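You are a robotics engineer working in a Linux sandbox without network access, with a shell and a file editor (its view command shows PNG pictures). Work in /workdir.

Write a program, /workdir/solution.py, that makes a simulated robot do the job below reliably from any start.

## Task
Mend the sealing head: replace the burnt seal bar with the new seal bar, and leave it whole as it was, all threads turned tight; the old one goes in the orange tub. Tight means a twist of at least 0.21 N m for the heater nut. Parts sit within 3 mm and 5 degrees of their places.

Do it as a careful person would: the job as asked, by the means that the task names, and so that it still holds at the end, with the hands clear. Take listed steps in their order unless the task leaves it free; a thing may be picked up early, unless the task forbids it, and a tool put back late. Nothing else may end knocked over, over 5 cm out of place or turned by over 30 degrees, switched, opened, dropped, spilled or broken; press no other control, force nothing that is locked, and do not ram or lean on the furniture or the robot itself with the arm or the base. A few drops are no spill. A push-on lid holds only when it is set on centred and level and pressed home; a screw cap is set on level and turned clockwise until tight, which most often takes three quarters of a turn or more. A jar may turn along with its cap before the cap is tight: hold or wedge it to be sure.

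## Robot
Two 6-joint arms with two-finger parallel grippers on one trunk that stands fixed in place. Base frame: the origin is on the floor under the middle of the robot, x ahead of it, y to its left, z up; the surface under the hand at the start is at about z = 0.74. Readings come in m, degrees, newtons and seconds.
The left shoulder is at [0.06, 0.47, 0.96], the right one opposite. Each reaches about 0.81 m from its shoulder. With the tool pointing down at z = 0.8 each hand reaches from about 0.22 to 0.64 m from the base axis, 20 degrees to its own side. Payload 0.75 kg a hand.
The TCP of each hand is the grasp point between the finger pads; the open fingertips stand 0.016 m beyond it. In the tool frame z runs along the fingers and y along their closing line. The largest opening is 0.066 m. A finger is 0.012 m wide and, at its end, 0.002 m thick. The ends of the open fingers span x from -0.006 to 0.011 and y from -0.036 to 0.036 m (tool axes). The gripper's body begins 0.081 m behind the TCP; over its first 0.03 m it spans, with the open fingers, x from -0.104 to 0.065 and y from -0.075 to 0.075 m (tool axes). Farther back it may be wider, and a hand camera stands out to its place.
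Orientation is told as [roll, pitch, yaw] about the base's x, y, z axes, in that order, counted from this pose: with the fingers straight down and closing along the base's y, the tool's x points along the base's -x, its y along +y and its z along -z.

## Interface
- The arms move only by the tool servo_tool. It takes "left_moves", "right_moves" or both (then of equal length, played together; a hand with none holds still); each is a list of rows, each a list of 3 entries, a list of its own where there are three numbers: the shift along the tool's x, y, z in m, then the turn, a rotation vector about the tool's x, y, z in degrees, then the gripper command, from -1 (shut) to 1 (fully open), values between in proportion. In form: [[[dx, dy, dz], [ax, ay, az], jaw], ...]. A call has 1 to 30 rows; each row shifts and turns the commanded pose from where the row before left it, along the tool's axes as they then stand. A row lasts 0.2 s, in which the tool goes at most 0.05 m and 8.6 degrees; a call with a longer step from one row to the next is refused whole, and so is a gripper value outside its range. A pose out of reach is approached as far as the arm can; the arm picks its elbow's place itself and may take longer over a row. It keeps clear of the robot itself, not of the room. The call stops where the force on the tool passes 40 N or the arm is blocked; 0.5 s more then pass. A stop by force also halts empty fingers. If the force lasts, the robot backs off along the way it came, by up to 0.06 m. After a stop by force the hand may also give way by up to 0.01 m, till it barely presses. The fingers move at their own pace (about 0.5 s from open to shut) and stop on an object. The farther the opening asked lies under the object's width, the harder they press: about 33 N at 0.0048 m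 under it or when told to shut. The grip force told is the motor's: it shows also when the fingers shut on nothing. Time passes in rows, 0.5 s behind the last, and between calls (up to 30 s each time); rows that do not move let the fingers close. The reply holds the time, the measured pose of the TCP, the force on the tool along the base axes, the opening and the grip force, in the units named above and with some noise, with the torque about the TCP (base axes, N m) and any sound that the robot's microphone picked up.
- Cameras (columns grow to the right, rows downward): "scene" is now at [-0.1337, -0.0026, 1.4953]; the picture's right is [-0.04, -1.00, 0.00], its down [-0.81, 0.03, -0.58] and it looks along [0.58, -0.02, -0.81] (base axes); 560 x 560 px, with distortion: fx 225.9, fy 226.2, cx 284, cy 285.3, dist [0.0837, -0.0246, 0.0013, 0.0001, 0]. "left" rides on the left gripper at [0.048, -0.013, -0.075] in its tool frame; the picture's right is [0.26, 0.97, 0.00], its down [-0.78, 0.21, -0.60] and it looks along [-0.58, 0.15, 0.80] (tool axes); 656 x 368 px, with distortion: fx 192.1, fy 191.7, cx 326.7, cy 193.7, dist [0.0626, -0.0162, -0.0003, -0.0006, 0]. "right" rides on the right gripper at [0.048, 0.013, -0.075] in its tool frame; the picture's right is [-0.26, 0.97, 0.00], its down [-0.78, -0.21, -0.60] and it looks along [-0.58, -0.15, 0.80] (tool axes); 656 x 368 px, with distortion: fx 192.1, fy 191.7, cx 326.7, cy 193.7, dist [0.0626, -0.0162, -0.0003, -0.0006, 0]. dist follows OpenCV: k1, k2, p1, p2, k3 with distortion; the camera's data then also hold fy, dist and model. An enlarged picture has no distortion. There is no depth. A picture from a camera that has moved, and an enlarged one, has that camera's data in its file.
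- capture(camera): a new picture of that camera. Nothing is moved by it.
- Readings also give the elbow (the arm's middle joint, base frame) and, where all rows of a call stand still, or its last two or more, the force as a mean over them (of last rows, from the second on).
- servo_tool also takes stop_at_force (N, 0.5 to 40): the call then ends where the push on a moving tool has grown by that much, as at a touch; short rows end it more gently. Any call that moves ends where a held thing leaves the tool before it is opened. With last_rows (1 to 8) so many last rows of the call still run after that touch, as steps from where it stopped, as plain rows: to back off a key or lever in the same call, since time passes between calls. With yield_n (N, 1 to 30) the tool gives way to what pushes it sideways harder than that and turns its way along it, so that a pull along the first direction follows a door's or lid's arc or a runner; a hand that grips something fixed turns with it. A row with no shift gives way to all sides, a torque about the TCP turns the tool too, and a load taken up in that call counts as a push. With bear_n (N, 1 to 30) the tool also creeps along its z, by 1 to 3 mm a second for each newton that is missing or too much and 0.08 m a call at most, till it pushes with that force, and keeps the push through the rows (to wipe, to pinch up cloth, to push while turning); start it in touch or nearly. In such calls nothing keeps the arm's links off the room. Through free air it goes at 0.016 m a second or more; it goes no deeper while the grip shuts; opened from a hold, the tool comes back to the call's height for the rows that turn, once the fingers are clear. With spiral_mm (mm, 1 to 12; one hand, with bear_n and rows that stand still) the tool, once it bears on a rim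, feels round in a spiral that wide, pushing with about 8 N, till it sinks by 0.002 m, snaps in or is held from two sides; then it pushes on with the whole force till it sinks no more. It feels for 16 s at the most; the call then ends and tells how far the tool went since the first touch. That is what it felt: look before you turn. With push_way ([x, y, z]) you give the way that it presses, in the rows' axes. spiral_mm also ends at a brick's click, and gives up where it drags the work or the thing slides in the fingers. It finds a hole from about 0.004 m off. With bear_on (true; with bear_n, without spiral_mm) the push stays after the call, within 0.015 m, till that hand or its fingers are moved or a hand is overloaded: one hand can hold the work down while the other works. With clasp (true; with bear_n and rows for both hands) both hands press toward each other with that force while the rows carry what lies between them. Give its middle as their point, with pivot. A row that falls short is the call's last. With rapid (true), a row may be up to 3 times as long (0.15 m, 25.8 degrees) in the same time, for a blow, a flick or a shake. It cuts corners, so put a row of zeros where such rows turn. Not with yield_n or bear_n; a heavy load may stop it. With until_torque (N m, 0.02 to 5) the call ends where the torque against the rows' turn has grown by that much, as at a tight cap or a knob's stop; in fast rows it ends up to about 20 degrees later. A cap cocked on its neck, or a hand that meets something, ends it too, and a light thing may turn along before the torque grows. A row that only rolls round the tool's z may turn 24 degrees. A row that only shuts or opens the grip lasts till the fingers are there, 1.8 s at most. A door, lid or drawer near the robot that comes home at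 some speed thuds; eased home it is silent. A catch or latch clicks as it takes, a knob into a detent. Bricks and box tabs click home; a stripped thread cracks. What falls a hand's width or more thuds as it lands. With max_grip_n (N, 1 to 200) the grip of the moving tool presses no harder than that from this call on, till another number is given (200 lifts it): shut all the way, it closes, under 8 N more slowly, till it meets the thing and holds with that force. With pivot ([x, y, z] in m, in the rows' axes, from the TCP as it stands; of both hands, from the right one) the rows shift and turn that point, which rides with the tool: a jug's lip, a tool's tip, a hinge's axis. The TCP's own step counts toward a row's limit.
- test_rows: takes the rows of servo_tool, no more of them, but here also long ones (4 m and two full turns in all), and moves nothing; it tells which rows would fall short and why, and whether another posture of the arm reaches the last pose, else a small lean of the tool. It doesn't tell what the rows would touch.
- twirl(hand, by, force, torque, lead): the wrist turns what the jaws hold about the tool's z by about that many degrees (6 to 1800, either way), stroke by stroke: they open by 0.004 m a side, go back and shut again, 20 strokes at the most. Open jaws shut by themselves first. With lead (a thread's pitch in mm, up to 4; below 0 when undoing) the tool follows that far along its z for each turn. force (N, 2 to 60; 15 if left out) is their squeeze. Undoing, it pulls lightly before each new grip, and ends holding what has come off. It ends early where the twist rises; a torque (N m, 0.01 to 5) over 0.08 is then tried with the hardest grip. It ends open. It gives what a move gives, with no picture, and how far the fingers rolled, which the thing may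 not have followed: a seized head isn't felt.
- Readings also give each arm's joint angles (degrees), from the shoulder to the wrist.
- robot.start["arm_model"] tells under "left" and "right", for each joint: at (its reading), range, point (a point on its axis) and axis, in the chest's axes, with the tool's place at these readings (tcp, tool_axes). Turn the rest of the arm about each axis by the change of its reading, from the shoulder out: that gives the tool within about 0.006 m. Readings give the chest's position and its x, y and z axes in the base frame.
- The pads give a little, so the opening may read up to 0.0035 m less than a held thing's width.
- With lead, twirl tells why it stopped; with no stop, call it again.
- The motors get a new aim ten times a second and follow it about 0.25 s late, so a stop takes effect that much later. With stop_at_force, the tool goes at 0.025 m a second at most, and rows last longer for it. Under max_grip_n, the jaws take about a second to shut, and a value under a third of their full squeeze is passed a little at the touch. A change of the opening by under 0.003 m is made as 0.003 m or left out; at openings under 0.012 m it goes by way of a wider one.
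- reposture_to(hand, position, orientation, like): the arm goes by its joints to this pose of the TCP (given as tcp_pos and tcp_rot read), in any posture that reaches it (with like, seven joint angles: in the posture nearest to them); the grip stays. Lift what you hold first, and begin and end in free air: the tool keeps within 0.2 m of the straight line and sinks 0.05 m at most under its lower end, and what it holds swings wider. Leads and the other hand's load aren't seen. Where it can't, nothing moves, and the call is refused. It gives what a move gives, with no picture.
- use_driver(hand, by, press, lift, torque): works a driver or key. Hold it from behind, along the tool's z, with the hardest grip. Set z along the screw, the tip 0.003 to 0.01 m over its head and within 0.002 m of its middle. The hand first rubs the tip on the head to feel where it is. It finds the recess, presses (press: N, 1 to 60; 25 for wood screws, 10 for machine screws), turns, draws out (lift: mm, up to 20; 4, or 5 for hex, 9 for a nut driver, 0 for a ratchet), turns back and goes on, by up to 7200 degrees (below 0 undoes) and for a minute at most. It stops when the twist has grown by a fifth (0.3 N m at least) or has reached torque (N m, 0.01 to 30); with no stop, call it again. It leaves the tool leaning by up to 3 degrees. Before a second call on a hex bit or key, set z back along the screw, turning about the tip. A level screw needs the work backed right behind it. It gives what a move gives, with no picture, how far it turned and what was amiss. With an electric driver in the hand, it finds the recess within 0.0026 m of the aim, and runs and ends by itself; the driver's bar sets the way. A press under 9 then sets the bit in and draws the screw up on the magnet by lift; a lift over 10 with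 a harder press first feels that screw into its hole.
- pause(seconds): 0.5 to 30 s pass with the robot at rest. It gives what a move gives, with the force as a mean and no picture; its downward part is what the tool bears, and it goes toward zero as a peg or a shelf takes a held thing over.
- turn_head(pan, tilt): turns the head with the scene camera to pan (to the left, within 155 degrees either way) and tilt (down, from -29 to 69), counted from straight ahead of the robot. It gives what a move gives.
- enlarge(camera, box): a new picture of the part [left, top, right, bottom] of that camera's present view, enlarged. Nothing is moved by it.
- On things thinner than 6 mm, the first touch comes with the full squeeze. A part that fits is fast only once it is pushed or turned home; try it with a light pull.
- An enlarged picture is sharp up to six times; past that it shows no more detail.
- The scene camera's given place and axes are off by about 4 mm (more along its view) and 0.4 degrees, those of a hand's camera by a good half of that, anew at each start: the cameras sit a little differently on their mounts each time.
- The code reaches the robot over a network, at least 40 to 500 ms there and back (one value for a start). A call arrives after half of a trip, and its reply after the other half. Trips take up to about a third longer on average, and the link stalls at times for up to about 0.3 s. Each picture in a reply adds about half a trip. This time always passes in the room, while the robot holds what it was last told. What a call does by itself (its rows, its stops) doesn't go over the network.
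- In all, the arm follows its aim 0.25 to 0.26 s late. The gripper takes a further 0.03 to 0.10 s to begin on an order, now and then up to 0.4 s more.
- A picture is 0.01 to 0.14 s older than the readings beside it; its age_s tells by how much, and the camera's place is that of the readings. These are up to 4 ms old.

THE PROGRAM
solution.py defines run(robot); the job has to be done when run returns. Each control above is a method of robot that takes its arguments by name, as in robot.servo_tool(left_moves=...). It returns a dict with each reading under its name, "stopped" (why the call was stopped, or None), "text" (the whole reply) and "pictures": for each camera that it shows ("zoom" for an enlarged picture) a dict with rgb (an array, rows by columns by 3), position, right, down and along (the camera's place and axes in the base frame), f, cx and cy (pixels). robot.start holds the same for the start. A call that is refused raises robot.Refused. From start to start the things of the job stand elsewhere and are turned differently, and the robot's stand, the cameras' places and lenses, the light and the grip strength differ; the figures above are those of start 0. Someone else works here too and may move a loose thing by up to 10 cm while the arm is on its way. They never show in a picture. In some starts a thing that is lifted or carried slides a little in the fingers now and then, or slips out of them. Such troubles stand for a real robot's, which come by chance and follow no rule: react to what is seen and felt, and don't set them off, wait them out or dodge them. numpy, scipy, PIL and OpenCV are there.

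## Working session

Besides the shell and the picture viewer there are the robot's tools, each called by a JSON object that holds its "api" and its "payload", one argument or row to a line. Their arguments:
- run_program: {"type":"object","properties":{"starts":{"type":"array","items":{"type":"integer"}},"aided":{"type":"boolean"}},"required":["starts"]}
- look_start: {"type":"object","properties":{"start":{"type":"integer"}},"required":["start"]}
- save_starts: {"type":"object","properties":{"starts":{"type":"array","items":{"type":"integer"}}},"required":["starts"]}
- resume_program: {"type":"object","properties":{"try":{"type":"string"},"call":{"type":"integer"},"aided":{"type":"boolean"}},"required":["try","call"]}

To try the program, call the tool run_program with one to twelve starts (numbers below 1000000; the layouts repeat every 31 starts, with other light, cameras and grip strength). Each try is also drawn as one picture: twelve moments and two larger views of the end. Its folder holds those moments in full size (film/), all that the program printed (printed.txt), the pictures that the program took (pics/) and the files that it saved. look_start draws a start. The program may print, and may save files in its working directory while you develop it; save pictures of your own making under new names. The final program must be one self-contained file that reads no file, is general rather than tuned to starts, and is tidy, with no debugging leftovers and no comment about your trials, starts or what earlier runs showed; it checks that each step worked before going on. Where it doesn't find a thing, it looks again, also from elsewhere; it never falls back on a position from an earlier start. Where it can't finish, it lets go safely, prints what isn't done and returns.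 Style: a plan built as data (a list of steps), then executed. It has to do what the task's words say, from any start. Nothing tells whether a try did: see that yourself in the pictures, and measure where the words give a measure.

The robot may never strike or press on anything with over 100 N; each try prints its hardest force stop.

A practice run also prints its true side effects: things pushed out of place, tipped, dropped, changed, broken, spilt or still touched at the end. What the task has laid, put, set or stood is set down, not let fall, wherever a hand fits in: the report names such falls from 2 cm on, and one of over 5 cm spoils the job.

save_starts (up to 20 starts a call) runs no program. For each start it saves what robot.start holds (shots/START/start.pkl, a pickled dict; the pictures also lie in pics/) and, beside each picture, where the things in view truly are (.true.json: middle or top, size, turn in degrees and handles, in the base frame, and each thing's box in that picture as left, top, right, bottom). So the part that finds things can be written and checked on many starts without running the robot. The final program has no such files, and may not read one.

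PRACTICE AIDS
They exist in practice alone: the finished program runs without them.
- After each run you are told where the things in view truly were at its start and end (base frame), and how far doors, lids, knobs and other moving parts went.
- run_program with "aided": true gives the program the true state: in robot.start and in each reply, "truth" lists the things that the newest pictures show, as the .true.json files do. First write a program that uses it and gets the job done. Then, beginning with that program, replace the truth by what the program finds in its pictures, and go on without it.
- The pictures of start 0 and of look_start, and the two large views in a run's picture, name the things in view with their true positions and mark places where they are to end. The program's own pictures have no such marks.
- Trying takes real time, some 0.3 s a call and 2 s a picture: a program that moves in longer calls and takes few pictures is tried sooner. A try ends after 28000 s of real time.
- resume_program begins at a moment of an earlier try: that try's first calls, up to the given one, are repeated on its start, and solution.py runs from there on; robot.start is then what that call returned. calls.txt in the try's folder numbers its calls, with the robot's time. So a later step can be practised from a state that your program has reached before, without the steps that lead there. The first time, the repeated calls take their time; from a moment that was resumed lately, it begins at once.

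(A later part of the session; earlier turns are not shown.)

```bash
cd /workdir && cat src/c_sight.py src/d_shapes.py
```

```text
# ---------------------------------------------------------------- outlines in pictures

SMALL_TWISTS = np.array([0, -4, 4]) * DEG


class View:
    """A picture with its camera."""

    def __init__(self, picture):
        self.rgb = np.asarray(picture["rgb"])
        self.size = np.array(self.rgb.shape[1::-1])
        axes = np.array([picture["right"], picture["down"], picture["along"]]).T
        self.pose = pose(picture["position"], turn(rotvec(axes)))
        self.f = np.array([picture["f"], picture.get("fy") or picture["f"]])
        self.centre = np.array([picture["cx"], picture["cy"]])
        self.dist = picture.get("dist")
        self.channels = {}
        self.screens = []         # solids, in the camera's frame, that stand in the way

    def shrink(self, factor):
        size = np.round(self.size * factor).astype(int)
        self.rgb = cv2.resize(self.rgb, tuple(map(int, size)), interpolation=cv2.INTER_AREA)
        self.f, self.centre = self.f * size / self.size, (self.centre + 0.5) * size / self.size - 0.5
        self.size = size

    def pixels(self, points):
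        """Where points given in the camera's frame show."""
        n = points[..., :2] / np.maximum(points[..., 2:], 1e-3)
        if self.dist is not None:
            r = np.minimum((n * n).sum(-1, keepdims=True), 4.5)
            n = n * (1 + r * (self.dist[0] + r * self.dist[1]))
        return n * self.f + self.centre

    def channel(self, name):
        """A measure of colour that drops where a thing of that colour ends; "any" has three that change."""
        if name not in self.channels:
            r, g, b = cv2.split(cv2.GaussianBlur(self.rgb.astype(np.float32) / 255, (0, 0), 0.8))
            total = r + g + b + 0.2
            self.channels[name] = np.dstack({
                "red": lambda: [3 * (r - g) / total],
                "not red": lambda: [3 * (g - r) / total],
                "yellow": lambda: [4 * (np.minimum(r, g) - b) / total],
                "warm": lambda: [2 * (r - b) / total],
                "not green": lambda: [6 * ((r + b) / 2 - g) / total],
                "dark": lambda: [-0.7 * np.log(total)],
                "any": lambda: [0.7 * np.log(total), 2 * (r - g) / total, 2 * (b - g) / total],
            }[name]())
        return self.channels[name]


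def sample(image, uv):
    uv = uv.astype(np.float32)
    return np.atleast_3d(cv2.remap(image, uv[..., 0], uv[..., 1], cv2.INTER_LINEAR, borderMode=cv2.BORDER_REPLICATE))


def size_of(change):
    return change[..., 0] if change.shape[-1] == 1 else norm(change)


class Solid:
    """A convex piece of a thing. Its outline is sought in a colour channel, if it names one."""

    def __init__(self, points, channel=None, weight=1.0, opaque=True, keep=None, loose=False):
        self.points, self.channel, self.weight = np.asarray(points, float), channel, weight
        self.keep, self.loose = keep, loose
        self.planes = np.unique(ConvexHull(self.points).equations.round(7), axis=0) if opaque else None

    def hides(self, eye, points):
        normals, distances = self.planes[:, :3], self.planes[:, 3] - 0.0007
        slope = (points - eye) @ normals.T
        with np.errstate(divide="ignore", invalid="ignore"):
            t = -(normals @ eye + distances) / slope
        enter, leave = np.where(slope < 0, t, -np.inf).max(1), np.where(slope > 0, t, np.inf).min(1)
        return (enter < leave) & (enter < 1 - 0.003 / norm(points - eye)) & (leave > 0)


def placed(solids, T, seen=False):
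    """The solids at another pose; unless `seen`, they only hide things."""
    return [Solid(apply(T, s.points), s.channel if seen else None, s.weight, s.planes is not None, loose=s.loose)
            for s in solids if seen or s.planes is not None]


def corners_of(solids):
    return np.vstack([solid.points for solid in solids])


def outline(view, M, solids, spacing):
    """For each solid: the visible points of its outline, their pixels, outward normals and worths.

    Points on long sides are worth less, so that corners and screws get their say.
    """
    eye, found = inv(M)[:3, 3], []
    for solid in solids:
        X = apply(M, solid.points)
        if solid.channel is None or X[:, 2].min() < 0.005:
            continue
        flat = X[:, :2] / X[:, 2:] * view.f
        a = cv2.convexHull(flat.astype(np.float32), returnPoints=False).ravel()
        b = np.roll(a, -1)
        lengths = norm(flat[b] - flat[a])
        run = np.r_[0, np.cumsum(lengths)]
        count = int(np.clip(run[-1] / spacing, 8, 400))
        along = (np.arange(count) + 0.5) / count * run[-1]
        k = np.searchsorted(run, along) - 1
        share = ((along - run[k]) / lengths[k])[:, None]
        points = solid.points[a[k]] * (1 - share) + solid.points[b[k]] * share
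        normals = (flat[b[k]] - flat[a[k]])[:, ::-1] * [1, -1] / lengths[k, None]
        uv = view.pixels(apply(M, points))
        visible = ((uv > 4) & (uv < view.size - 5)).all(1)
        if solid.keep:
            visible &= solid.keep(points)
        for other in solids:
            if other is not solid and other.planes is not None and visible.any():
                visible[visible] = ~other.hides(eye, points[visible])
        for screen in view.screens:
            visible &= ~screen.hides(np.zeros(3), apply(M, points))
        if visible.any():
            side = np.round(np.arctan2(*normals[visible].T) / (45 * DEG)).astype(int) % 8
            worth = solid.weight * np.minimum(1, np.sqrt(25 / spacing / np.bincount(side)[side]))
            found.append((solid, points[visible], uv[visible], normals[visible], worth))
    return found


def edges(image, uv, normals, reach):
    """The offset and the strength of the best drop along each normal."""
    step, half = (0.5, 3) if reach < 8 else (1.0, 2)
    s = np.arange(-reach - 3, reach + 3.01, step)
    line, tangents = uv[:, None] + s[:, None] * normals[:, None], normals[:, None, ::-1] * [-1, 1]
    profile = sum(sample(image, line + side * tangents) for side in (-1.5, 0, 1.5)) / 3
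    drop, s = size_of(profile[:, :-2 * half] - profile[:, 2 * half:]), s[half:-half]
    i = np.clip((drop * np.exp(-0.5 * (s / reach) ** 2)).argmax(1), 1, len(s) - 2)
    a, b, c = (drop[np.arange(len(drop)), i + k] for k in (-1, 0, 1))
    peak = np.clip(0.5 * (a - c) / np.minimum(a - 2 * b + c, -1e-6), -1, 1)
    return s[i] + peak * step, np.where((b >= a) & (b >= c), b, 0)


def fit(view, T, solids, slack, reaches=(12, 6, 3, 3), start=None):
    """The pose near T at which the solids' outlines lie on edges, and the share that does.

    `slack` is how far the pose may be off, along and about the thing's own axes. Three more numbers
    tell how far the loose solids may be shifted and turned on the others.
    """
    M, prior, x = inv(view.pose) @ T, np.diag(1 / np.square(slack)), np.zeros(len(slack))
    if start is not None:
        x[:3], x[3:6] = (inv(T) @ start)[:3, 3], rotvec(inv(T) @ start)

    def pixels(x, points, loose):
        if len(x) > 6:
            points = np.where(loose, apply(level(x[6], x[7], 0, x[8]), points), points)
        return view.pixels(apply(M @ pose(x[:3], turn(x[3:6])), points))

    for reach in reaches:
        found = outline(view, M @ pose(x[:3], turn(x[3:6])), solids, 5.0)
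        if not found:
            return T, 0.0
        points, normals, worth = (np.concatenate([f[k] for f in found]) for k in (1, 3, 4))
        loose = np.concatenate([np.full((len(p), 1), s.loose) for s, p, *_ in found])
        offset, strength = np.hstack([edges(view.channel(s.channel), pixels(x, p, s.loose), n, reach)
                                      for s, p, _, n, _ in found])
        trust = worth * np.clip((strength - 0.06) / 0.12, 0, 1)
        targets = pixels(x, points, loose) + offset[:, None] * normals

        def misses(x):
            return ((pixels(x, points, loose) - targets) * normals).sum(1)

        for k in range(4):
            miss = misses(x)
            J = np.array([misses(x + 1e-6 * e) - miss for e in np.eye(len(x))]).T / 1e-6
            scale = max(0.7, reach / (2 + 1.5 * k))
            w = trust / (1 + (miss / scale) ** 2) ** 2 / (3 * scale) ** 2
            x = x - np.linalg.solve(J.T @ (J * w[:, None]) + prior, J.T @ (w * miss) + prior @ x)
    return T @ pose(x[:3], turn(x[3:6])), float(trust[np.abs(misses(x)) < 1.5].sum() / max(worth.sum(), 15))


def support(view, T, solids):
    """What speaks for the solids lying at T: the outline that shows, less some of what is missing."""
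    total = 0.0
    for solid, _, uv, normals, worth in outline(view, inv(view.pose) @ T, solids, 3.0):
        offset, strength = edges(view.channel(solid.channel), uv, normals, 3)
        total += worth @ (np.clip((strength - 0.04) / 0.1, 0, 1) * (np.abs(offset) < 1.5) - 0.3)
    return total


def guesses(view, T, solids, spread, twists, count=4):
    """The best poses among those with the thing shifted across the view and turned on its foot."""
    reach = spread * view.f[0]
    step = max(1.5, reach / 22)
    shifts = np.stack(np.meshgrid(*[np.arange(-reach, reach + 0.01, step)] * 2), -1)
    slopes, peaks = {}, []
    for twist in twists:
        M = inv(view.pose) @ T @ level(0, 0, 0, twist)
        score = np.zeros(shifts.shape[:2], np.float32)
        for solid, points, uv, normals, worth in outline(view, M, solids, 8.0):
            if solid.channel not in slopes:
                soft = cv2.GaussianBlur(view.channel(solid.channel), (0, 0), step)
                slopes[solid.channel] = [cv2.Sobel(soft, -1, 1 - k, k, scale=-step / 3.2) for k in (0, 1)]
            places = uv[:, None] + shifts.reshape(-1, 2) * M[2, 3] / apply(M, points)[:, None, 2:]
            drop = sum(sample(slopes[solid.channel][k], places) * normals[:, k, None, None] for k in (0, 1))
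            score += (worth @ (np.clip(size_of(drop), -0.1, 0.3) - 0.1)).reshape(score.shape)
        tops = np.argwhere(score >= cv2.dilate(score, np.ones((5, 5))))
        peaks += [(score[i, j], shifts[i, j], M) for i, j in tops]
    peaks.sort(key=lambda peak: -peak[0])
    return [view.pose @ pose(np.r_[shift / view.f * M[2, 3], 0]) @ M for _, shift, M in peaks[:count]]


def best(results):
    return max(results, key=lambda result: result[1])


def search(view, T, solids, slack, spread, twists=(0,), count=4):
    """The best fit within `spread`, as an angle seen from the camera, of the pose T."""
    return best(fit(view, T, solids, slack, start=S) for S in [T] + guesses(view, T, solids, spread, twists, count))


# ---------------------------------------------------------------- shapes
# Each thing's frame lies in the middle of its underside, with x along it and z up.

def box(half_x, ys, zs, chamfer=0.0):
    lo, hi = np.array([-half_x, ys[0], zs[0]]), np.array([half_x, ys[1], zs[1] + 1e-5])
    signs = np.array([[a, b, c] for a in (-1, 1) for b in (-1, 1) for c in (-1, 1)])
    return np.vstack([(lo + hi) / 2 + signs * ((hi - lo) / 2 - chamfer * (1 - axis))
                      for axis in np.eye(3)[:3 if chamfer else 1]])


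def ring(x, y, radius, zs, n=16):
    a = np.arange(n) * 2 * np.pi / n
    return np.vstack([np.c_[x + radius * np.cos(a), y + radius * np.sin(a), np.full(n, z)] for z in zs])


def mark(points, channel, weight=1.0):
    return Solid(points, channel, weight, opaque=False)


def fingers(width):
    """The corners of both fingers in the tool's frame, from the tips back."""
    rows = [(0.016, -0.0021, 0.0077, 0.0, 0.002), (-0.02, -0.0155, 0.0143, 0.0036, 0.019),
            (-0.06, -0.03, 0.025, 0.0036, 0.035)]
    points = np.array([[x, y + width / 2, z] for z, *xy in rows for x in xy[:2] for y in xy[2:]])
    return np.array([points * [1, side, 1] for side in (-1, 1)])


BODY = np.array([[x, y, -0.081] for x in np.linspace(-0.104, 0.065, 8) for y in np.linspace(-0.075, 0.075, 6)])


def hand(width):
    """Points all over the fingers and the front of the gripper's body."""
    return np.vstack([zoom(fingers(width).reshape(2, 3, 4, 3), (1, 4, 1, 1), order=1).reshape(-1, 3), BODY])


def fingertips(width):
    return [Solid(finger[:8], "dark", opaque=False, keep=lambda p: p[:, 2] > -0.016) for finger in fingers(width)]


def screws(xs, y, z, radius, channel, weight=1.0):
    return [mark(ring(x, y, radius, [z], 12), channel, weight) for x in xs]


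def flats(half_x, half_y, zs, weight=1.0):
    return [mark(box(half_x, (-half_y, half_y), (z, z)), "any", weight) for z in zs]


def bar(channel):
    return [Solid(box(0.0293, (-0.0118, 0.0118), (0.0008, 0.0194), 0.0004), channel),
            *flats(0.029, 0.0115, [0.0196]), *screws((-0.018, 0.018), 0, 0.0199, 0.0024, "any")]


def ribbed_bar(channel, contrast):
    return [Solid(box(0.0296, (-0.0118, 0.0118), (0.003, 0.0197), 0.0006), channel),
            *[Solid(box(0.0285, ys, (0, 0.003)), "any", 0.5 * contrast) for ys in ((-0.0105, -0.008), (0.008, 0.0105))],
            *flats(0.0293, 0.0115, (0.0033, 0.0196), 0.6 * contrast),
            *screws((-0.018, 0.018), 0, 0.0199, 0.0024, "any", 3 * contrast)]


STUD_X, STUD_TOP = 0.0541, 0.076
CARRIER = [
    Solid(box(0.085, (-0.048, 0.048), (0, 0.0195))),
    mark(box(0.086, (-0.0485, 0.0485), (0.0197, 0.0197)), "not green", 0.15),
    mark(box(0.04, (-0.0411, -0.0315), (0.0221, 0.0221)), "yellow"),
    Solid(box(0.021, (0.034, 0.046), (0.022, 0.031))),
    *screws((-0.014, 0, 0.014), 0.0398, 0.0311, 0.0023, "yellow"),
    *[Solid(ring(x, 0, 0.0038, [0.022, 0.0755], 8)) for x in (-STUD_X, STUD_X)],
    *[mark(ring(x, 0, 0.003, [STUD_TOP]), "any", 2.0) for x in (-STUD_X, STUD_X)],
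]
POCKET = [Solid(box(half_x, ys, (0.022, 0.0288), 0.001) + [side * x, 0, 0], "red", 0.6)
          for side in (-1, 1) for x, half_x, ys in [(0.02315, 0.00785, (0.0131, 0.0172)),
                                                    (0.02315, 0.00785, (-0.0172, -0.0131)),
                                                    (0.03375, 0.00275, (-0.0172, 0.0172))]]
BLOCK = [
    Solid(box(0.07, (-0.0147, 0.0147), (-0.0007, 0.0184)), "red"),
    Solid(box(0.0305, (-0.0114, 0.0114), (0.018, 0.0265), 0.002), "not red", 0.5),
    *screws((-0.02, 0.02), 0, 0.0269, 0.0026, "yellow"),
    *screws((-STUD_X, STUD_X), 0, 0.0184, 0.0048, "not red"),
]
for piece in BLOCK:
    piece.loose = True
PLAY = [0.0008, 0.0008, 0.8 * DEG]       # of the block on its studs
WHOLE_BLOCK = [
    Solid(box(0.07, (-0.0147, 0.0147), (0, 0.0184)), "red", 0.5), *flats(0.07, 0.0147, (0, 0.0184), 0.5),
    Solid(box(0.0305, (-0.0114, 0.0114), (0.018, 0.0265), 0.001), "any"), *BLOCK[2:4],
    *[hole for z in (0, 0.0184) for hole in screws((-STUD_X, STUD_X), 0, z, 0.0048, "any")],
]
NUT = [
    Solid(ring(0, 0, 0.0149, [0.006, 0.018], 24), "any", 0.4), Solid(ring(0, 0, 0.0087, [0, 0.006]), "any", 0.5),
    *[mark(ring(0, 0, radius, [z], 24), "any", weight)
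      for radius, z, weight in ((0.0149, 0.018, 1), (0.0149, 0.006, 1), (0.0042, 0.018, 2), (0.0045, 0, 2))],
]
TUB = [mark(np.vstack([ring(x, y, 0.01, [0.001, 0.035]) for x in (-0.065, 0.065) for y in (-0.045, 0.045)]), "warm"),
       *[Solid(box(half_x, (y - half_y, y + half_y), (0.003, 0.034)) + [x, 0, 0]) for side in (-1, 1)
         for x, y, half_x, half_y in [(side * 0.073, 0, 0.001, 0.045), (0, side * 0.053, 0.065, 0.001)]]]


def gold(light, red, blue):
    return (blue < -0.08) & (red > -0.06) & (red < -0.7 * blue)


def orange(light, red, blue):
    return (red > 0.1) & (blue < -0.4 * red) & (red > -0.6 * blue) & (light > 0.1)


def scarlet(light, red, blue):
    return (red > 0.35) & (blue > -0.4 * red)


def brown(light, red, blue):
    return (light < 0.1) & (red > 0.03) & (blue < 0)


def steel(light, red, blue):
    return (light > 0.2) & (np.hypot(red, blue) < 0.15)


def painted(light, red, blue):
    return scarlet(light, red, blue) | gold(light, red, blue) & (blue < -0.3)


@dataclass(eq=False)
class Thing:
    """Something on the table, and what is known of it."""
    name: str
    solids: list
    colour: object                # tells its colour in the map
    length: float                 # half its length
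    patch: float                  # half the width of its coloured patch
    repeats: int                  # how often its shape repeats in a full turn
    rating: float = 0.5           # the least rating at which it counts as found
    alone: bool = True            # small, so that free ground shows around it
    width: float = 0.0            # between the fingers
    height: float = 0.02
    details: list = None          # its solids with all that tells which way up it lies
    faces: tuple = (0, 90, 180)   # the rolls, in degrees, at which it may lie on flat ground
    uprights: int = 1             # how many of the ways up in a full roll will do
    grip: float = 0.0             # height of the grasp point over its underside
    seat: tuple = (0, 0, 0)       # its place in the head
    entry: float = 0.0            # the height over its seat at which it first meets the head
    thread: float = 0.0           # the last part of that height, which it is screwed down
    close_fit: bool = False       # it has next to no play in its seat
    rise: float = 0.0             # how far it now stands over its seat
    to_go: float = 0.0            # the angle by which it is yet to be run down
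    fitted: bool = False          # in the head, as against lying at `pose`
    pose: np.ndarray = None       # as if it lay level
    lean: np.ndarray = field(default_factory=lambda: np.eye(4))     # from there to how it truly lies
    before: np.ndarray = None     # while it is carried or lost: the map's colours from before that

    def place(self, T):
        middle = np.array([0, 0, self.height / 2])
        self.pose = level(*apply(T, middle) - middle, yaw_of(T))
        self.lean = inv(self.pose) @ T

    def shape(self, T):
        """What is to be seen of it at T."""
        return placed(self.details if self.fallen() else self.solids, T, seen=True)

    def fallen(self):
        return tilt_of(self.lean) > 20 * DEG

    def slant(self, T):
        """The roll that has to be undone to stand it up from T; upside down, it counts as above 0."""
        return (wrap(roll_of(T) * self.uprights - 45 * DEG) + 45 * DEG) / self.uprights

    def corners(self, T):
        return apply(T, corners_of(self.solids))

    def lowest(self, T):
        return self.corners(T)[:, 2].min()

    def twists(self, most=180):
        """The turns of up to so many degrees at which it looks different."""
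        return np.array([a for a in range(-most, most + 1, 10) if -180 < a * self.repeats <= 180]) * DEG

    def lies_at(self, T):
        return (self.pose is not None and norm(T[:2, 3] - self.pose[:2, 3]) < 0.025
                and abs(wrap((yaw_of(T) - yaw_of(self.pose)) * self.repeats)) < 12 * DEG * self.repeats)


def make_things():
    nut = dict(solids=NUT, details=NUT, colour=steel, length=0.0145, patch=0.008, repeats=36, rating=0.9, width=0.0284,
               height=0.018, faces=(0, 45, 90, 180), grip=0.02, entry=0.016, thread=0.007, fitted=True)
    seal = dict(length=0.03, patch=0.008, repeats=2, width=0.0234, grip=0.024, seat=(0, 0, 0.022), entry=0.007,
                close_fit=True)
    return {thing.name: thing for thing in (
        Thing("head", CARRIER, painted, 0.085, 0.012, 1, alone=False),
        Thing("tub", TUB, orange, 0.075, 0.03, 2, alone=False),
        Thing("heater block", BLOCK, scarlet, 0.07, 0.008, 2, width=0.0294, height=0.026, details=WHOLE_BLOCK,
              grip=0.021, seat=(0, 0, 0.042), entry=0.034, fitted=True),
        Thing("burnt bar", bar("dark"), brown, details=ribbed_bar("dark", 0.5), uprights=4, fitted=True, **seal),
        Thing("new bar", bar("yellow"), gold, details=ribbed_bar("yellow", 1), **seal),
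        Thing("left nut", seat=(-STUD_X, 0, 0.06), **nut),
        Thing("right nut", seat=(STUD_X, 0, 0.06), **nut))}
```

```bash
cd /workdir && cat src/e_survey.py src/f_job.py
```

```text
# ---------------------------------------------------------------- the table from above

def disc(cells):
    return cv2.getStructuringElement(cv2.MORPH_ELLIPSE, (cells, cells))


class Survey:
    """A map of the table, made of three enlarged pictures of the scene camera."""
    CELL, FAR, LEFT = 0.002, 0.74, 0.56
    STRIPS = np.array([-0.36, 0.0, 0.36])

    def __init__(self, views):
        self.views = views
        y, x = np.meshgrid(np.arange(self.LEFT, -self.LEFT, -self.CELL), np.arange(self.FAR, 0.16, -self.CELL))
        self.points = np.dstack([x, y, np.full_like(x, TABLE)])
        colour = np.choose(np.abs(y[..., None] - self.STRIPS).argmin(-1)[..., None], [
            sample(view.channel("any"), view.pixels(apply(inv(view.pose), self.points))) for view in views])
        self.colour = colour = cv2.GaussianBlur(colour, (0, 0), 1.0)
        tint = -colour[..., 1:].mean(-1)
        usual = np.median(tint[tint > 0.06])
        green = (tint > 0.3 * usual) & (colour[..., 1] < -0.1 * usual)
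        self.green = cv2.morphologyEx(green.astype(np.uint8), cv2.MORPH_OPEN, disc(5))
        self.top = cv2.fillConvexPoly(np.zeros_like(self.green), cv2.convexHull(cv2.findNonZero(self.green)), 1)
        slope = norm(np.dstack(np.gradient(colour * [0.5, 1, 1], axis=(0, 1))))
        even = cv2.morphologyEx(((slope < 0.012) & (self.green < self.top)).astype(np.uint8), cv2.MORPH_OPEN, disc(5))
        _, labels, stats, _ = cv2.connectedComponentsWithStats(even)
        board = even & (stats[labels, cv2.CC_STAT_AREA] > 0.03 / self.CELL ** 2)
        self.ground = self.green | board

    def distances(self, mask):
        return cv2.distanceTransform(np.pad(mask, 1), cv2.DIST_L2, 5)[1:-1, 1:-1] * self.CELL

    def cells(self, points):
        return ([self.LEFT, self.FAR] - np.asarray(points)[..., 1::-1]) / self.CELL

    def read(self, layer, points):
        return sample(layer, self.cells(points))[..., 0]

    def view_of(self, T):
        return self.views[np.abs(T[1, 3] - self.STRIPS).argmin()]

    def along_rays(self, points, z):
        """The points at height z that the scene camera sees in the same place."""
        eye = self.views[0].pose[:3, 3]
        return eye + (points - eye) * (z - eye[2]) / (points[..., 2:] - eye[2])

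    def blurred(self, mask, width):
        return cv2.GaussianBlur(mask.astype(np.float32), (0, 0), width / self.CELL)

    def cover(self, points):
        """The cells that a thing with these corners hides, with a margin."""
        hull = cv2.convexHull(self.cells(self.along_rays(points, TABLE)).astype(np.int32))
        return cv2.dilate(cv2.fillConvexPoly(np.zeros_like(self.top), hull, 1), disc(13)) > 0

    def patches(self, thing, skipped):
        """For each cell: how much of the thing's colour lies about it."""
        share = self.blurred(thing.colour(*cv2.split(self.colour)) & (self.ground < self.top) & ~skipped, thing.patch)
        return share * (self.blurred(self.ground, 0.03) > 0.3) if thing.alone else share

    def changes(self, thing, skipped):
        """For each cell: how much has changed about it since the thing was lost, above all to its colour."""
        changed = (norm(self.colour - thing.before) > 0.12) & (self.ground < self.top) & ~skipped
        changed = cv2.morphologyEx(changed.astype(np.uint8), cv2.MORPH_OPEN, disc(3))
        return self.blurred(changed * (0.5 + 0.5 * thing.colour(*cv2.split(self.colour))), thing.patch)

    def refine(self, T, solids):
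        """The best pose on the table close to T, and the share of the outline that shows there."""
        T, score = search(self.view_of(T), T, solids, [0.01, 0.01, 0.001, 0.01, 0.01, 0.3], 0.015, SMALL_TWISTS, 2)
        return level(*T[:2, 3], TABLE, yaw_of(T)), score

    def find(self, thing, solids, patches):
        """The poses at which a thing may lie, and their ratings: its outline is tried on the best patches."""
        found = []
        places = self.along_rays(self.points, TABLE + corners_of(solids)[:, 2].max() / 2)
        for _ in range(6):
            peak = np.unravel_index(patches.argmax(), patches.shape)
            if patches[peak] < 0.12:
                break
            T = level(*places[peak][:2], TABLE)
            rough = [level(*self.along_rays(guess[:3, 3], TABLE), yaw_of(guess))
                     for guess in guesses(self.view_of(T), T, solids, 0.015 + 0.6 * thing.length, thing.twists())]
            T, score = best(self.refine(T, solids) for T in rough)
            if thing.repeats == 1:
                T, score = best([(T, score), self.refine(T @ level(0, 0, 0, np.pi), solids)])
            found.append((T, score + patches[peak] / 2))
            patches[norm(places - places[peak]) < 0.02 + thing.length] = 0
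        return found

    def relief(self, solids, margin, floor):
        """For each cell: how high these solids reach over it or within a margin of it."""
        layer = np.full(self.top.shape, floor, np.float32)
        for points in sorted((solid.points for solid in solids), key=lambda points: points[:, 2].max()):
            cv2.fillConvexPoly(layer, cv2.convexHull(self.cells(points).round().astype(np.int32)), points[:, 2].max())
        return cv2.dilate(layer, disc(2 * round(margin / self.CELL) + 1))

    def depth(self, relief, points):
        """How far the deepest of these points lies under the relief."""
        return np.max(self.read(relief, points[None]) - points[:, 2])

    def clearance(self, corners):
        """How far each cell is from all that stands on the green, but for the thing with these corners."""
        return self.distances(self.green | (self.distances(self.top) < 0.01) | self.cover(corners))


# ---------------------------------------------------------------- looking

WORKPLACE = np.array([0.36, 0.0])
WIDE, NARROW = 0.17, 0.05


def grip_on(T, height, yaw=0.0):
    return T @ level(0, 0, height, yaw) @ pose(R=DOWN)


def rolled(degrees):
    return pose(R=turn([degrees * DEG, 0, 0]))


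def way_it_lies(views, thing, spots, faces, taken):
    """A thing's pose, on one of these faces and near one of these spots but not a taken one; and its support."""
    middle = pose((0, 0, -thing.height / 2))
    solids, rough = placed(thing.details, middle, seen=True), []

    def merit(view, T):
        return support(view, T, solids) * (T[2, 3] > TABLE and norm(taken - T[:3, 3]).min() > 0.018)

    def judge(T):
        fits = [search(view, T, solids, [0.006] * 3 + [10 * DEG] * 3, 0.08, count=2)[0] for view in views]
        scores = list(map(merit, views, fits))
        return fits[np.argmax(scores)], sum(scores)

    for view in views:
        found = []
        for face in faces:
            shape = placed(solids, rolled(face), seen=True)
            for spot, twist in product(spots, np.arange(0, 360 / (1 if face % 180 else thing.repeats), 30)):
                for guess in guesses(view, pose(spot), shape, 0.2, (twist + np.array([-10, 0, 10])) * DEG, 2):
                    T = fit(view, guess, shape, [0.015] * 3 + [20 * DEG] * 3)[0] @ rolled(face)
                    found.append((T, merit(view, T)))
        rough += [T for T, _ in sorted(found, key=lambda result: -result[1])[:4]]
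    T, score = best(map(judge, rough))
    for _ in range(2):
        T, score = best([(T, score)] + [judge(T @ rolled(face)) for face in (0, 90, 180, -90)])
    return T @ middle, score


class Job:
    """The robot and what it knows of the table."""

    def __init__(self, robot):
        self.robot, self.reading = robot, robot.start
        self.arms = {side: Arm(self, side) for side in ("left", "right")}
        self.lens = View(robot.start["pictures"]["scene"])
        self.things = make_things()
        self.head, self.tub = self.things["head"], self.things["tub"]
        self.chart, self.charted, self.clutter, self.home = None, False, False, None
        self.aspect = 15 * DEG

    def call(self, name, **arguments):
        reply = getattr(self.robot, name)(**arguments)
        if "left_tcp_pos" in reply:
            self.reading = reply
        return reply

    def enlarge(self, camera, lens, points, margin):
        uv = lens.pixels(apply(inv(lens.pose), points))
        lo = np.clip(uv.min(0) - margin, 0, lens.size - 30)
        hi = np.clip(uv.max(0) + margin, lo + 30, lens.size)
        reply = self.call("enlarge", camera=camera, box=[int(k) for k in (*lo, *hi)])
        return View(reply["pictures"]["zoom"])

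    def solids(self, thing, doubtful=None):
        """A thing's shape; for the head, with the parts that are in it now, of which a doubtful one only hides."""
        if thing is not self.head:
            return thing.solids
        parts = [solid for part in self.things.values() if part.fitted for solid in placed(
            part.solids, raised(pose(part.seat), part.rise), seen=not part.close_fit and part is not doubtful)]
        return CARRIER + parts + ([] if self.things["heater block"].fitted else POCKET)

    def corners(self, thing):
        return apply(thing.pose @ thing.lean, corners_of(self.solids(thing)))

    def others(self, thing):
        return [other for other in self.things.values() if other is not thing and other.pose is not None]

    def obstacles(self, thing, filled=False):
        """The solids of all else that lies on the table; the tub may count as filled."""
        return [solid for other in self.others(thing)
                for solid in placed(self.solids(other), other.pose @ other.lean, seen=filled)]

    def seat(self, part):
        return self.head.pose @ pose(part.seat)

    def place_of(self, thing):
        return raised(self.seat(thing), thing.rise) if thing.fitted else thing.pose

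    def nearest_arm(self, *poses):
        return min(self.arms.values(), key=lambda arm: max(map(arm.distance, poses)))

    def stand_back(self, arm):
        """Take the hand to its own side, out of the scene camera's view and the other arm's way."""
        rest = grip_on(level(0.28, 0.44 * np.sign(arm.chain.shoulder[1]), TABLE), 0.21)
        T = arm.pose()
        if norm(T[:2, 3] - rest[:2, 3]) > 0.04 or T[2, 3] < rest[2, 3] - 0.04:
            if T[2, 3] < TABLE + 0.12:
                arm.move(backed(T, TABLE + 0.13 - T[2, 3]), pace=0.015)
            arm.move(rest, pace=0.045)

    def make_way_for(self, arm):
        for other in self.arms.values():
            if other is not arm:
                self.stand_back(other)

    def survey(self):
        """Map the table, unless nothing has been moved since the last map."""
        if self.charted:
            return
        for arm in self.arms.values():
            self.stand_back(arm)
        self.chart = Survey([self.enlarge("scene", self.lens, box(0.29, (y - 0.2, y + 0.2), (TABLE, TABLE + 0.05))
                                          + [0.46, 0, 0], 4) for y in Survey.STRIPS])
        self.locate(self.head)
        self.locate(self.tub)
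        self.charted = True

    def covered(self, things):
        return np.any([self.chart.cover(self.corners(thing)) for thing in things] + [self.chart.top < 0], 0)

    def lose(self, thing):
        """From now on the thing is to be sought where it was, and wherever the map has changed."""
        place = self.chart.cover(thing.corners(self.place_of(thing)))
        thing.before = np.where(place[..., None], np.inf, self.chart.colour)

    def locate(self, thing):
        """Find a thing in the map. What a hand has measured stays, unless the thing has moved."""
        others, lost = self.others(thing), thing.before is not None
        if thing.fallen() and not lost:
            return
        patches = self.chart.patches(thing, self.covered(others) | self.clutter & thing.alone)
        if lost:
            patches = np.maximum(patches / 4, self.chart.changes(thing, self.covered(o for o in others if o.alone)))
        found = sorted(((thing.pose, rating + 0.15) if thing.lies_at(T) else (T, rating) for T, rating in
                        self.chart.find(thing, self.solids(thing), patches)), key=lambda result: -result[1])
        T = best([(thing.pose, thing.rating)] + found)[0]
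        if thing.alone and (T is None or lost):
            hidden = [self.head.pose @ pose((x, y, 0)) for x in (-0.05, 0.05) for y in (-0.04, 0.04)]
            self.seek(thing, [T for T, _ in found if self.nearest_arm(T).distance(T) < 0.7][:4] + hidden)
        elif T is None:
            raise Trouble(f"the {thing.name} is not to be seen", 2)
        elif T is not thing.pose:
            thing.place(T)

    def seek(self, part, places):
        """Look for a part at these places with a hand camera, till it is plain to see."""
        results, self.aspect = [(None, 30)], -self.aspect
        for T in places:
            if best(results)[1] < 60:
                results.append(self.examine(part, apply(T, [0, 0, part.height / 2])))
        if best(results)[0] is None:
            raise Trouble(f"the {part.name} is not to be seen", len(places) // 2)
        part.place(best(results)[0])
        part.before = None

    def examine(self, part, place):
        """Look at a place of the map from three sides; by the head, the part may lie higher up and leaning."""
        by_head = self.near_head(place, 0.13)
        spots = self.chart.along_rays(place, TABLE + np.array([[0.015], [0.038], [0.07]])[:3 if by_head else 1])
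        arm, views = self.nearest_arm(pose(spots.mean(0))), []
        x, y, _ = spots.mean(0) - arm.chain.shoulder
        reach = np.clip(np.hypot(x, y), 0.28, 0.58)
        over = level(*arm.chain.shoulder[:2], TABLE, np.arctan2(y, x)) @ pose((reach, 0, 0))
        self.make_way_for(arm)
        arm.opening = 0.066
        arm.move(at_height(arm.pose(), max(arm.pose()[2, 3], TABLE + 0.11)))
        for side in np.array([90, 0, -90]) * DEG + self.aspect:
            arm.move(grip_on(over, 0.12, side) @ pose((0.06, 0, 0)), pace=0.045)
            if by_head and (inv(arm.pose()) @ self.head.pose)[0, 3] < 0:
                with suppress(Trouble):
                    self.look_at_head(arm, WIDE)
            around = [Solid(ring(*spot[:2], part.length, [spot[2]]), "any", opaque=False) for spot in spots]
            views.append(self.picture(arm, np.eye(4), around, 0.22, self.obstacles(part)))
        taken = np.array([apply(self.place_of(other), [0, 0, other.height / 2]) for other in self.things.values()
                          if other.alone and other is not part and (other.fitted or other.pose is not None)])
        return way_it_lies(views, part, spots, (0, 45, 90, 135, 180) if by_head else part.faces, taken)

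    def near_head(self, point, distance=0.17):
        return norm(point[:2] - self.head.pose[:2, 3]) < distance

    def picture(self, arm, T, solids, spread, obstacles=()):
        """A hand camera's view of the solids at this pose, past obstacles and the part in that hand."""
        view = arm.view(apply(T, corners_of([solid for solid in solids if solid.channel])), 8 + 190 * spread)
        view.screens += placed(obstacles, inv(view.pose))
        if arm.load:
            view.screens += placed(arm.load.solids, inv(view.pose) @ arm.carried())
        return view

    def look_at(self, arm, thing, spread):
        """Measure a thing that lies loose."""
        solids, wide = thing.shape(thing.lean), spread > NARROW
        slack = [0.02, 0.02, 0.01, 6 * DEG, 6 * DEG, 15 * DEG] if wide else [0.005] * 3 + [6 * DEG] * 3
        view = self.picture(arm, thing.pose, solids, spread)
        T, score = search(view, thing.pose, solids, slack, spread, thing.twists(10 * wide))
        if score < (0.35 if thing.fallen() or not thing.alone else 0.45):
            self.lose(thing)
            raise Trouble(f"the {thing.name} is not where it was")
        thing.place(T @ thing.lean)

    def look_at_head(self, arm, spread, doubtful=None):
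        """Measure the head. As it stands level on the table, it also shows the errors of the arm's readings."""
        old, tight = self.head.pose, arm.sighted
        solids = self.solids(self.head, doubtful)
        view = self.picture(arm, old, solids, spread)
        T, score = search(view, old, solids, [0.02, 0.02, 0.006, 2 * DEG, 2 * DEG, 10 * DEG] + PLAY, spread,
                          SMALL_TWISTS)
        if score < 0.5 or not tight:
            other, better = search(view, old, solids, [0.03, 0.03, 0.015, 6 * DEG, 6 * DEG, 15 * DEG] + PLAY, WIDE,
                                   np.arange(-8, 9, 4) * DEG)
            if better > score + 0.1 * tight - 0.05:
                T, score, tight = other, better, False
        if score < 0.35:
            raise Trouble("the head is not where it was")
        seen, q, before = inv(arm.pose()) @ T, arm.joints(), arm.offsets
        give = np.array([0.05, 0.05, 0.5] if arm.sighted else [0.007, 0.007, 0.5 * DEG])

        def head(x):
            return level(*(old[:2, 3] + x[6:8]), TABLE, yaw_of(old) + x[8])

        def misses(x):
            return np.r_[gap(arm.chain.fk(q + x[:6]) @ seen, head(x)) / ([3e-4] * 3 + [0.004] * 3),
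                         (x[:6] - before) / ((0.5 if tight else 2.5) * DEG), x[6:] / give]

        x = least_squares(misses, np.r_[before, 0, 0, 0]).x
        arm.offsets, arm.sighted, self.head.pose = x[:6], True, head(x)

    def look_at_seat(self, arm, part):
        """Measure how a part sits in the head: its pose against its seat."""
        self.look_at_head(arm, WIDE, part)
        seat, spread = self.place_of(part), 0.08
        slack = [0.001, 0.001, 0.008, DEG, DEG, DEG] if part.thread else [0.002, 0.002, 0.003] + [4 * DEG] * 3
        T, score = search(self.picture(arm, seat, part.solids, spread), seat, part.solids, slack, spread)
        if score < 0.35:
            raise Trouble(f"the {part.name} does not show in its place")
        return inv(self.seat(part)) @ T

    def look_at_load(self, arm):
        """Measure how the held part sits between the fingers."""
        tool, solids = arm.pose(), arm.load.shape(arm.held)
        view = arm.view(apply(tool, corners_of(solids)), 22)
        slack = [0.006, 0.002, 0.006, 0.4 * DEG, (4 if arm.load.thread else 8) * DEG, 0.4 * DEG]
        T, score = search(view, tool, solids, slack, 0.08)
        for pitch in np.array([10, -10, 20, -20]) * DEG:
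            if score < 0.55:
                T, score = best([(T, score), search(view, tool @ pose(R=turn([0, pitch, 0])), solids, slack, 0.08)])
        if score < 0.35:
            raise Trouble(f"the {arm.load.name} does not show in the hand")
        arm.held = inv(tool) @ T @ arm.held
```

```bash
cd /workdir && cat src/g_moves.py
```

```text
# ---------------------------------------------------------------- handling

LONGEST = 0.583          # the arm's span, shoulder to wrist, at which it still works well
BOARD = 0.008            # its thickness
TIP, NOD = 52 * DEG, 24 * DEG    # the tool's lean when it tips a fallen part over, and back when it takes it
CLEARANCE = 0.0096       # of the open fingers around a part, both sides together
STROKE, PITCH = 330 * DEG, 0.00125
RUN_DOWN = 1950 * DEG    # from the top of its thread, a nut surely turns this far before it bears
SNUG, FIRM, TIGHT = 0.15, 0.25, 0.34     # N m, as read with the wrist's own friction


def grasp_for(arm, poses, height, yaws=(0, np.pi), longest=LONGEST, nod=0.0, hindrance=lambda G: 0):
    """The tool's pose on a thing that is to be held at all these poses: upright, or leaning to reach."""
    def cost(option):
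        yaw, pitch, roll = option
        G = backed(grip_on(np.eye(4), height - 0.008, yaw) @ pose(R=turn([roll, pitch, 0])), 0.008)
        excess = 40 * max(0, max(arm.chain.span(T @ G) for T in poses) - longest) + 100 * hindrance(G)
        return excess + abs(pitch - nod) + 3 * abs(roll) + 0.3 * abs(np.sin(yaw - yaws[0])), G

    def handiness(option):
        return option[0] + 0.05 * sum(arm.chain.posture(T @ option[1])[5] ** 2 for T in poses)

    leans = [(pitch * DEG, roll * DEG) for pitch in range(-36, 37, 3) for roll in (0, -8, 8)]
    return min((min((cost((yaw, *lean)) for lean in leans), key=lambda option: option[0]) for yaw in yaws),
               key=handiness)[1]


def close_in(arm, target, look, distances=(0.085, 0.03)):
    """Go to the pose that `target` gives, looking from each of two distances on the way."""
    for distance, spread in zip(distances, (WIDE, NARROW)):
        arm.move(backed(target(), distance))
        look(spread)
    arm.move(backed(target(), 0.021), pace=0.01)
    arm.settle(backed(target(), 0.021), 0.002, 0.004)
    arm.move(target(), pace=0.008)
    if (inv(arm.pose()) @ target())[2, 3] > 0.007:
        raise Trouble("the fingers have met something")
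    arm.settle(target(), 0.001)


def close_in_on_seat(job, arm, part, G):
    job.make_way_for(arm)
    arm.opening = part.width + CLEARANCE
    close_in(arm, lambda: job.place_of(part) @ G, lambda spread: job.look_at_head(arm, spread),
             (0.15 - part.seat[2] - part.grip, max(0.03, 0.1 - part.seat[2] - part.grip)))


def check_width(arm, width, name, margin=0.003):
    if abs(arm.width() - width) > margin:
        raise Trouble(f"the {name} is not between the fingers")


def take_hold(arm, part, T):
    """Shut the fingers on the part that lies at T, which squares it up and centres it between them."""
    held = inv(arm.pose()) @ T
    line = held[1, :3]
    axis = line * ([1, 1, 0] if part.thread and abs(line[2]) < 0.7 else np.abs(line) == np.abs(line).max())
    held = pose(R=turn(np.cross(held[:3, :3] @ axis / norm(axis), [0, 1, 0]))) @ held
    ys = part.corners(held)[:, 1]
    arm.grip(0)
    check_width(arm, np.ptp(ys), part.name, 0.003 if part.fitted else 0.012)
    arm.held, arm.gauge = pose((0, -(ys.min() + ys.max()) / 2, 0)) @ held, arm.width()


def safe_heights(job, arm, tools):
    """For each pose of the tool: the least height at which the hand and its load keep clear of all else."""
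    part, relief = arm.load, job.chart.relief(job.obstacles(arm.load, filled=True), 0.014, TABLE + BOARD)
    load = [box(x, (-part.width / 2, part.width / 2), (0, part.height)) for x in np.linspace(0, part.length, 5)]
    points = np.vstack([apply(arm.held, np.vstack(load)), hand(arm.width())])
    return np.array([T[2, 3] + job.chart.depth(relief, apply(T, points)) + 0.013 for T in tools])


def rise_clear(job, arm):
    height = safe_heights(job, arm, [arm.pose()])[0]
    for _ in range(2):
        if arm.pose()[2, 3] < height - 0.004:
            arm.move(at_height(arm.pose(), height), pace=0.005)


def lift(job, arm, part):
    """Raise the gripped part till it is free, and see how it sits in the hand."""
    job.lose(part)
    arm.load, part.fitted, part.rise, part.pose = part, False, 0.0, None
    rise_clear(job, arm)
    check_width(arm, arm.gauge, part.name, 0.012)
    arm.gauge = arm.width()
    job.look_at_load(arm)


def pick_from_table(job, arm, part):
    """Take a loose part, clear of all else; one that has fallen over, best by its ends."""
    short, slant = part.length < 0.032, part.slant(part.lean)
    yaws, nod = np.arange(0, 360, 15 if part.thread else 90 if short else 180) * DEG, 0.0
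    if short and abs(slant) > 20 * DEG:
        yaws, nod = np.array([-np.sign(slant) * 90, 0, 180]) * DEG, min(NOD, abs(slant))
    relief = job.chart.relief(job.obstacles(part), 0.004, 0.0)

    def opening(G):
        return min(0.066, np.ptp(part.corners(inv(G) @ part.lean)[:, 1]) + 0.018)

    def hindrance(G):
        return max(0, job.chart.depth(relief, apply(part.pose @ G, hand(opening(G)))))

    G = grasp_for(arm, [part.pose], part.grip, yaws, nod=nod, hindrance=hindrance)
    job.make_way_for(arm)
    arm.opening = opening(G)
    close_in(arm, lambda: part.pose @ G, lambda spread: job.look_at(arm, part, spread))
    take_hold(arm, part, part.pose @ part.lean)
    lift(job, arm, part)


def pick_from_head(job, arm, part):
    """Take a part out of the head, if a light pull shows it to be free."""
    close_in_on_seat(job, arm, part, grasp_for(arm, [job.seat(part)], part.grip))
    take_hold(arm, part, job.place_of(part))
    start = arm.pose()
    arm.move(raised(start, 0.016), pace=0.004, free=False)
    if arm.pose()[2, 3] < start[2, 3] + 0.006:
        part.rise /= 2
        raise Trouble(f"the {part.name} is stuck in the head")
    lift(job, arm, part)


def strain(arm, T):
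    """How awkward it is to hold the load at T: by a twisted or folded wrist, or a long span."""
    tool = T @ inv(arm.held)
    bend, twist = arm.chain.posture(tool)[4:]
    excess = [abs(twist) - 160 * DEG, abs(bend - 70 * DEG) - 40 * DEG, arm.chain.span(tool) - LONGEST]
    return 0.3 * abs(twist) + np.maximum(0, excess) @ [10, 30, 100]


def handiest(arm, T, lean=np.eye(4)):
    return min(T @ lean, T @ level(0, 0, 0, np.pi) @ lean, key=lambda T: strain(arm, T))


def stance(arm):
    """How the held part is to meet the table: upright, or tipped towards that as far as the hand can lean."""
    hanging = pose(R=DOWN) @ arm.held
    lean = rolled((roll_of(hanging) - np.clip(arm.load.slant(hanging), -TIP, TIP)) / DEG)
    return raised(lean, -arm.load.lowest(lean))


def free_spot(job, arm, partner=None):
    """A pose for the held part on open ground: handy for this arm, or else within a partner's reach as well."""
    chart, lean, options = job.chart, stance(arm), []
    space = chart.distances(chart.ground * (chart.relief(job.obstacles(arm.load), 0, 0) == 0))
    points, body = chart.points[::3, ::3], apply(lean @ inv(arm.held), BODY)
    needs = [((x, 0, 0), 0) for x in np.linspace(-1, 1, 5) * arm.load.length] + [(p, 0.03) for p in body if p[2] < 0.05]
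    reach, distance = norm(points[..., :2] - arm.chain.shoulder[:2]), norm(points[..., :2] - WORKPLACE)
    excess = [reach - 0.46, 0.3 - reach, points[..., 0] - 0.47, 0.2 - distance]
    if partner:
        excess = [reach - 0.58, norm(points[..., :2] - partner.chain.shoulder[:2]) - 0.58]
    for yaw in np.arange(0, 360, 30) * DEG:
        room = np.min([chart.read(space, points + turn([0, 0, yaw]) @ p) + spare for p, spare in needs], 0)
        cost = (distance + 4 * np.maximum(0, excess).sum(0)
                + 12 * np.maximum(0, 0.05 - room) + 60 * np.maximum(0, 0.034 - room))
        x, y, _ = points[np.unravel_index(cost.argmin(), cost.shape)]
        on_board = not chart.green[tuple(chart.cells([x, y]).round().astype(int)[::-1])]
        T = level(x, y, TABLE + BOARD * on_board, yaw) @ lean
        options.append((cost.min() + 0.05 * strain(arm, T), T))
    return min(options, key=lambda option: option[0])[1]


def check_load(arm):
    check_width(arm, arm.gauge, arm.load.name)


def carry_over(job, arm, T):
    """Bring the held part to T, or just clear of what lies there; on the way it stays low, lest it fall far."""
    rise_clear(job, arm)
    tools = [arm.chain.fk(q) for q in arm.chain.course(arm.joints() + arm.offsets, T @ inv(arm.held), 0.01)]
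    heights = maximum_filter1d(safe_heights(job, arm, tools), 3)
    heights[[0, -1]] = np.maximum(heights[[0, -1]], [tools[0][2, 3], tools[-1][2, 3]])
    arm.move(*map(at_height, tools, heights), pace=0.011)
    check_load(arm)


def release(arm):
    arm.grip(min(0.066, arm.width() + CLEARANCE))
    arm.load = None


def set_down(job, arm, T):
    """Stand the held part at T, and see that it stays there."""
    part, job.charted = arm.load, False
    carry_over(job, arm, raised(T, 0.015))
    with suppress(Trouble):
        job.look_at_load(arm)
    arm.move(raised(T, -0.004) @ inv(arm.held), pace=0.008, free=False)
    check_load(arm)
    if part.lowest(arm.carried()) > part.lowest(T) + 0.013:
        job.chart.ground[job.chart.cover(part.corners(T))] = 0
        raise Trouble(f"something lies under the {part.name}")
    part.place(pose(arm.carried()[:3, 3], T[:3, :3]))
    release(arm)
    arm.move(backed(arm.pose(), 0.035), pace=0.01)
    if abs(part.slant(T)) > 5 * DEG:
        return job.seek(part, [part.pose])
    part.before = None
    job.look_at(arm, part, WIDE)


def sits_square(arm):
    """Whether the held part is fit to be put into the head."""
    return (tilt_of(pose(R=DOWN) @ arm.held) < 6 * DEG and abs(arm.held[0, 3]) < 0.005
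            and abs(arm.held[2, 3] - arm.load.grip) < 0.0065 and abs(arm.gauge - arm.load.width) < 0.003)


def way_in(job, arm):
    """The turn of the held part in its seat.

    A nut tips easily about the fingers' closing line. That line is laid along the arm, the way
    that the hand is pushed when it meets something.
    """
    part, seat = arm.load, job.seat(arm.load)
    if not part.thread:
        return inv(seat) @ handiest(arm, seat)

    def cost(twist):
        tool = seat @ twist @ inv(arm.held)
        return abs(np.cos(arm.chain.posture(tool)[5])) - tool[:2, 0] @ (seat - job.head.pose)[:2, 3]

    return min((level(0, 0, 0, yaw) for yaw in np.arange(0, 360, 10) * DEG), key=cost)


def look_past_load(job, arm, tool):
    """Measure the head from beside this pose of the tool; past a long part, from farther off at first."""
    aside = 0.6 * arm.load.length * np.sign((inv(tool) @ pose(arm.chain.shoulder))[1, 3])
    shifts = [(-0.033, 0, 0)] if arm.load.thread else [(0, 2 * aside, 0), (0.025, aside, 0)]
    for shift, spread in zip(shifts, (WIDE, NARROW)):
        carry_over(job, arm, at_height(tool @ pose(shift) @ arm.held, TABLE + 0.095))
        job.look_at_head(arm, spread)


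def insert(job, arm):
    """Lower the held part into its place in the head, and let it go once it is seen to be there."""
    part, twist = arm.load, way_in(job, arm)

    def tool(height):
        return job.seat(part) @ twist @ pose((0, 0, height)) @ inv(arm.held)

    def height(along=0.0):
        return apply(arm.carried(), [along, 0, 0])[2] - job.seat(part)[2, 3]

    def look():
        """Measure afresh how high the part's higher end stands over its seat."""
        check_load(arm)
        job.look_at_load(arm)
        if part.close_fit:
            job.look_at_head(arm, NARROW)
        return max(height(-part.length), height(part.length))

    for _ in range(4):
        look_past_load(job, arm, tool(0))
        arm.move(tool(part.entry + 0.008), pace=0.01)
        look()
        if not sits_square(arm):
            break
        arm.settle(tool(part.entry + 0.005), 0.0005)
        arm.move(tool(part.entry - 0.007), pace=0.003, free=False)
        if look() > part.entry - 0.003:
            arm.feel_in()
            if look() > part.entry - 0.003:
                continue
        if part.close_fit:
            arm.wiggle()
        else:
            arm.move(raised(arm.pose(), part.thread - 0.003 - height()), pace=0.004, free=False)
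        if (height() + look()) / 2 < part.thread + (0.0015 if part.close_fit else 0.0035):
            release(arm)
            part.fitted, part.rise, part.lean, part.before, job.charted = True, part.thread, pose(), None, False
            return arm.move(backed(arm.pose(), 0.03), pace=0.008)
    raise Trouble(f"the {part.name} does not go in")


def centre_on(job, arm, nut):
    """Bring the open fingers round a nut on its stud, so that it lies on the wrist's axis."""
    sits = job.look_at_seat(arm, nut)
    nut.rise = np.clip((nut.rise + sits[2, 3]) / 2, 0, nut.thread)
    x, y, _ = apply(job.seat(nut), sits[:3, 3])
    target = grip_on(level(x, y, job.seat(nut)[2, 3]), turning_height(nut), yaw_of(arm.pose()) + np.pi)
    arm.settle(target, 0.0008, 0.0015, 3)
    arm.relax()


def turning_height(nut):
    """The grasp point's height over the seat, at which the fingertips clear the block's top plate."""
    return 0.0245 + 0.6 * nut.rise


def wind_back(job, arm, nut, to):
    arm.relax()
    arm.roll(to, nut.width + CLEARANCE, until_torque=0.3)
    centre_on(job, arm, nut)


def reach_for(job, nut):
    """Bring the nearer hand round a nut on its stud; return that arm."""
    arm = job.nearest_arm(job.seat(nut))
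    close_in_on_seat(job, arm, nut, grasp_for(arm, [job.seat(nut)], turning_height(nut) - nut.rise))
    job.charted = False
    return arm


def spin(job, arm, nut, angle):
    """Turn a nut by strokes of the wrist: anticlockwise for an angle over 0, else only till it bears."""
    strokes = int(abs(angle) / STROKE) + 1
    half, lead = angle / strokes / 2, PITCH * angle / strokes / (2 * np.pi)
    for _ in range(strokes):
        wind_back(job, arm, nut, -half)
        free = arm.roll(half, 0, 0.002 - lead, **({"until_torque": SNUG} if angle < 0 else {}))
        check_width(arm, nut.width, nut.name)
        nut.rise, nut.to_go = np.clip(nut.rise + lead, 0, nut.thread), nut.to_go + 2 * half
        if angle < 0 and not free:
            return


def twist(job, arm, nut, torque):
    """Turn a nut clockwise till it resists with this torque, or stays firm under slipping fingers.

    A stroke also ends where the fingers begin to roll off the nut. Return the angle that it all took.
    """
    felt, angle = [0, 0, 0], 0
    for _ in range(4):
        wind_back(job, arm, nut, STROKE / 2)
        arm.grip(0)
        check_width(arm, nut.width, nut.name)
        end, least = angle + STROKE - 20 * DEG, arm.width() - 0.0006
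        while angle < end and arm.width() > least:
            step = (20 if max(felt[-2:]) < 0.11 else 6) * DEG
            arm.play([((0, 0, 0), (0, 0, step))])
            felt.append(arm.get("wrist_torque")[2])
            angle += step
            if np.mean(felt[-3:]) > torque or np.count_nonzero(np.array(felt) > FIRM) > 12:
                return angle
        if max(felt[-3:]) > torque:
            return angle
    let_go_of(job, arm, nut)
    raise Setback(f"the {nut.name} does not get tight")


def let_go_of(job, arm, nut):
    """Open the fingers, see how high the nut stands on its stud, and draw the hand back."""
    arm.relax()
    release(arm)
    nut.rise = np.clip(job.look_at_seat(arm, nut)[2, 3], 0, nut.thread)
    arm.move(backed(arm.pose(), 0.025), pace=0.008)


def drag_head(job, goal):
    """Slide the head over the table by its heater block, bearing part of its weight."""
    block = job.things["heater block"]
    arm = job.nearest_arm(job.head.pose, goal)
    G = grasp_for(arm, [job.seat(block), goal @ pose(block.seat)], block.grip + 0.002, longest=0.57)
    close_in_on_seat(job, arm, block, G)
    job.home, job.charted = job.head.pose if job.home is None else job.home, False
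    arm.grip(0)
    check_width(arm, block.width, block.name)
    held, rest = inv(arm.pose()) @ job.head.pose, (goal - job.head.pose)[:2, 3]
    arm.move(goal @ inv(held), pace=0.008, free=False, force=(*13 * rest / norm(rest), 8))
    T = arm.pose() @ held
    job.head.pose = level(*T[:2, 3], TABLE, yaw_of(T))
    arm.relax()
    release(arm)
    arm.move(backed(arm.pose(), 0.05), pace=0.01)
    job.look_at_head(arm, WIDE)
```

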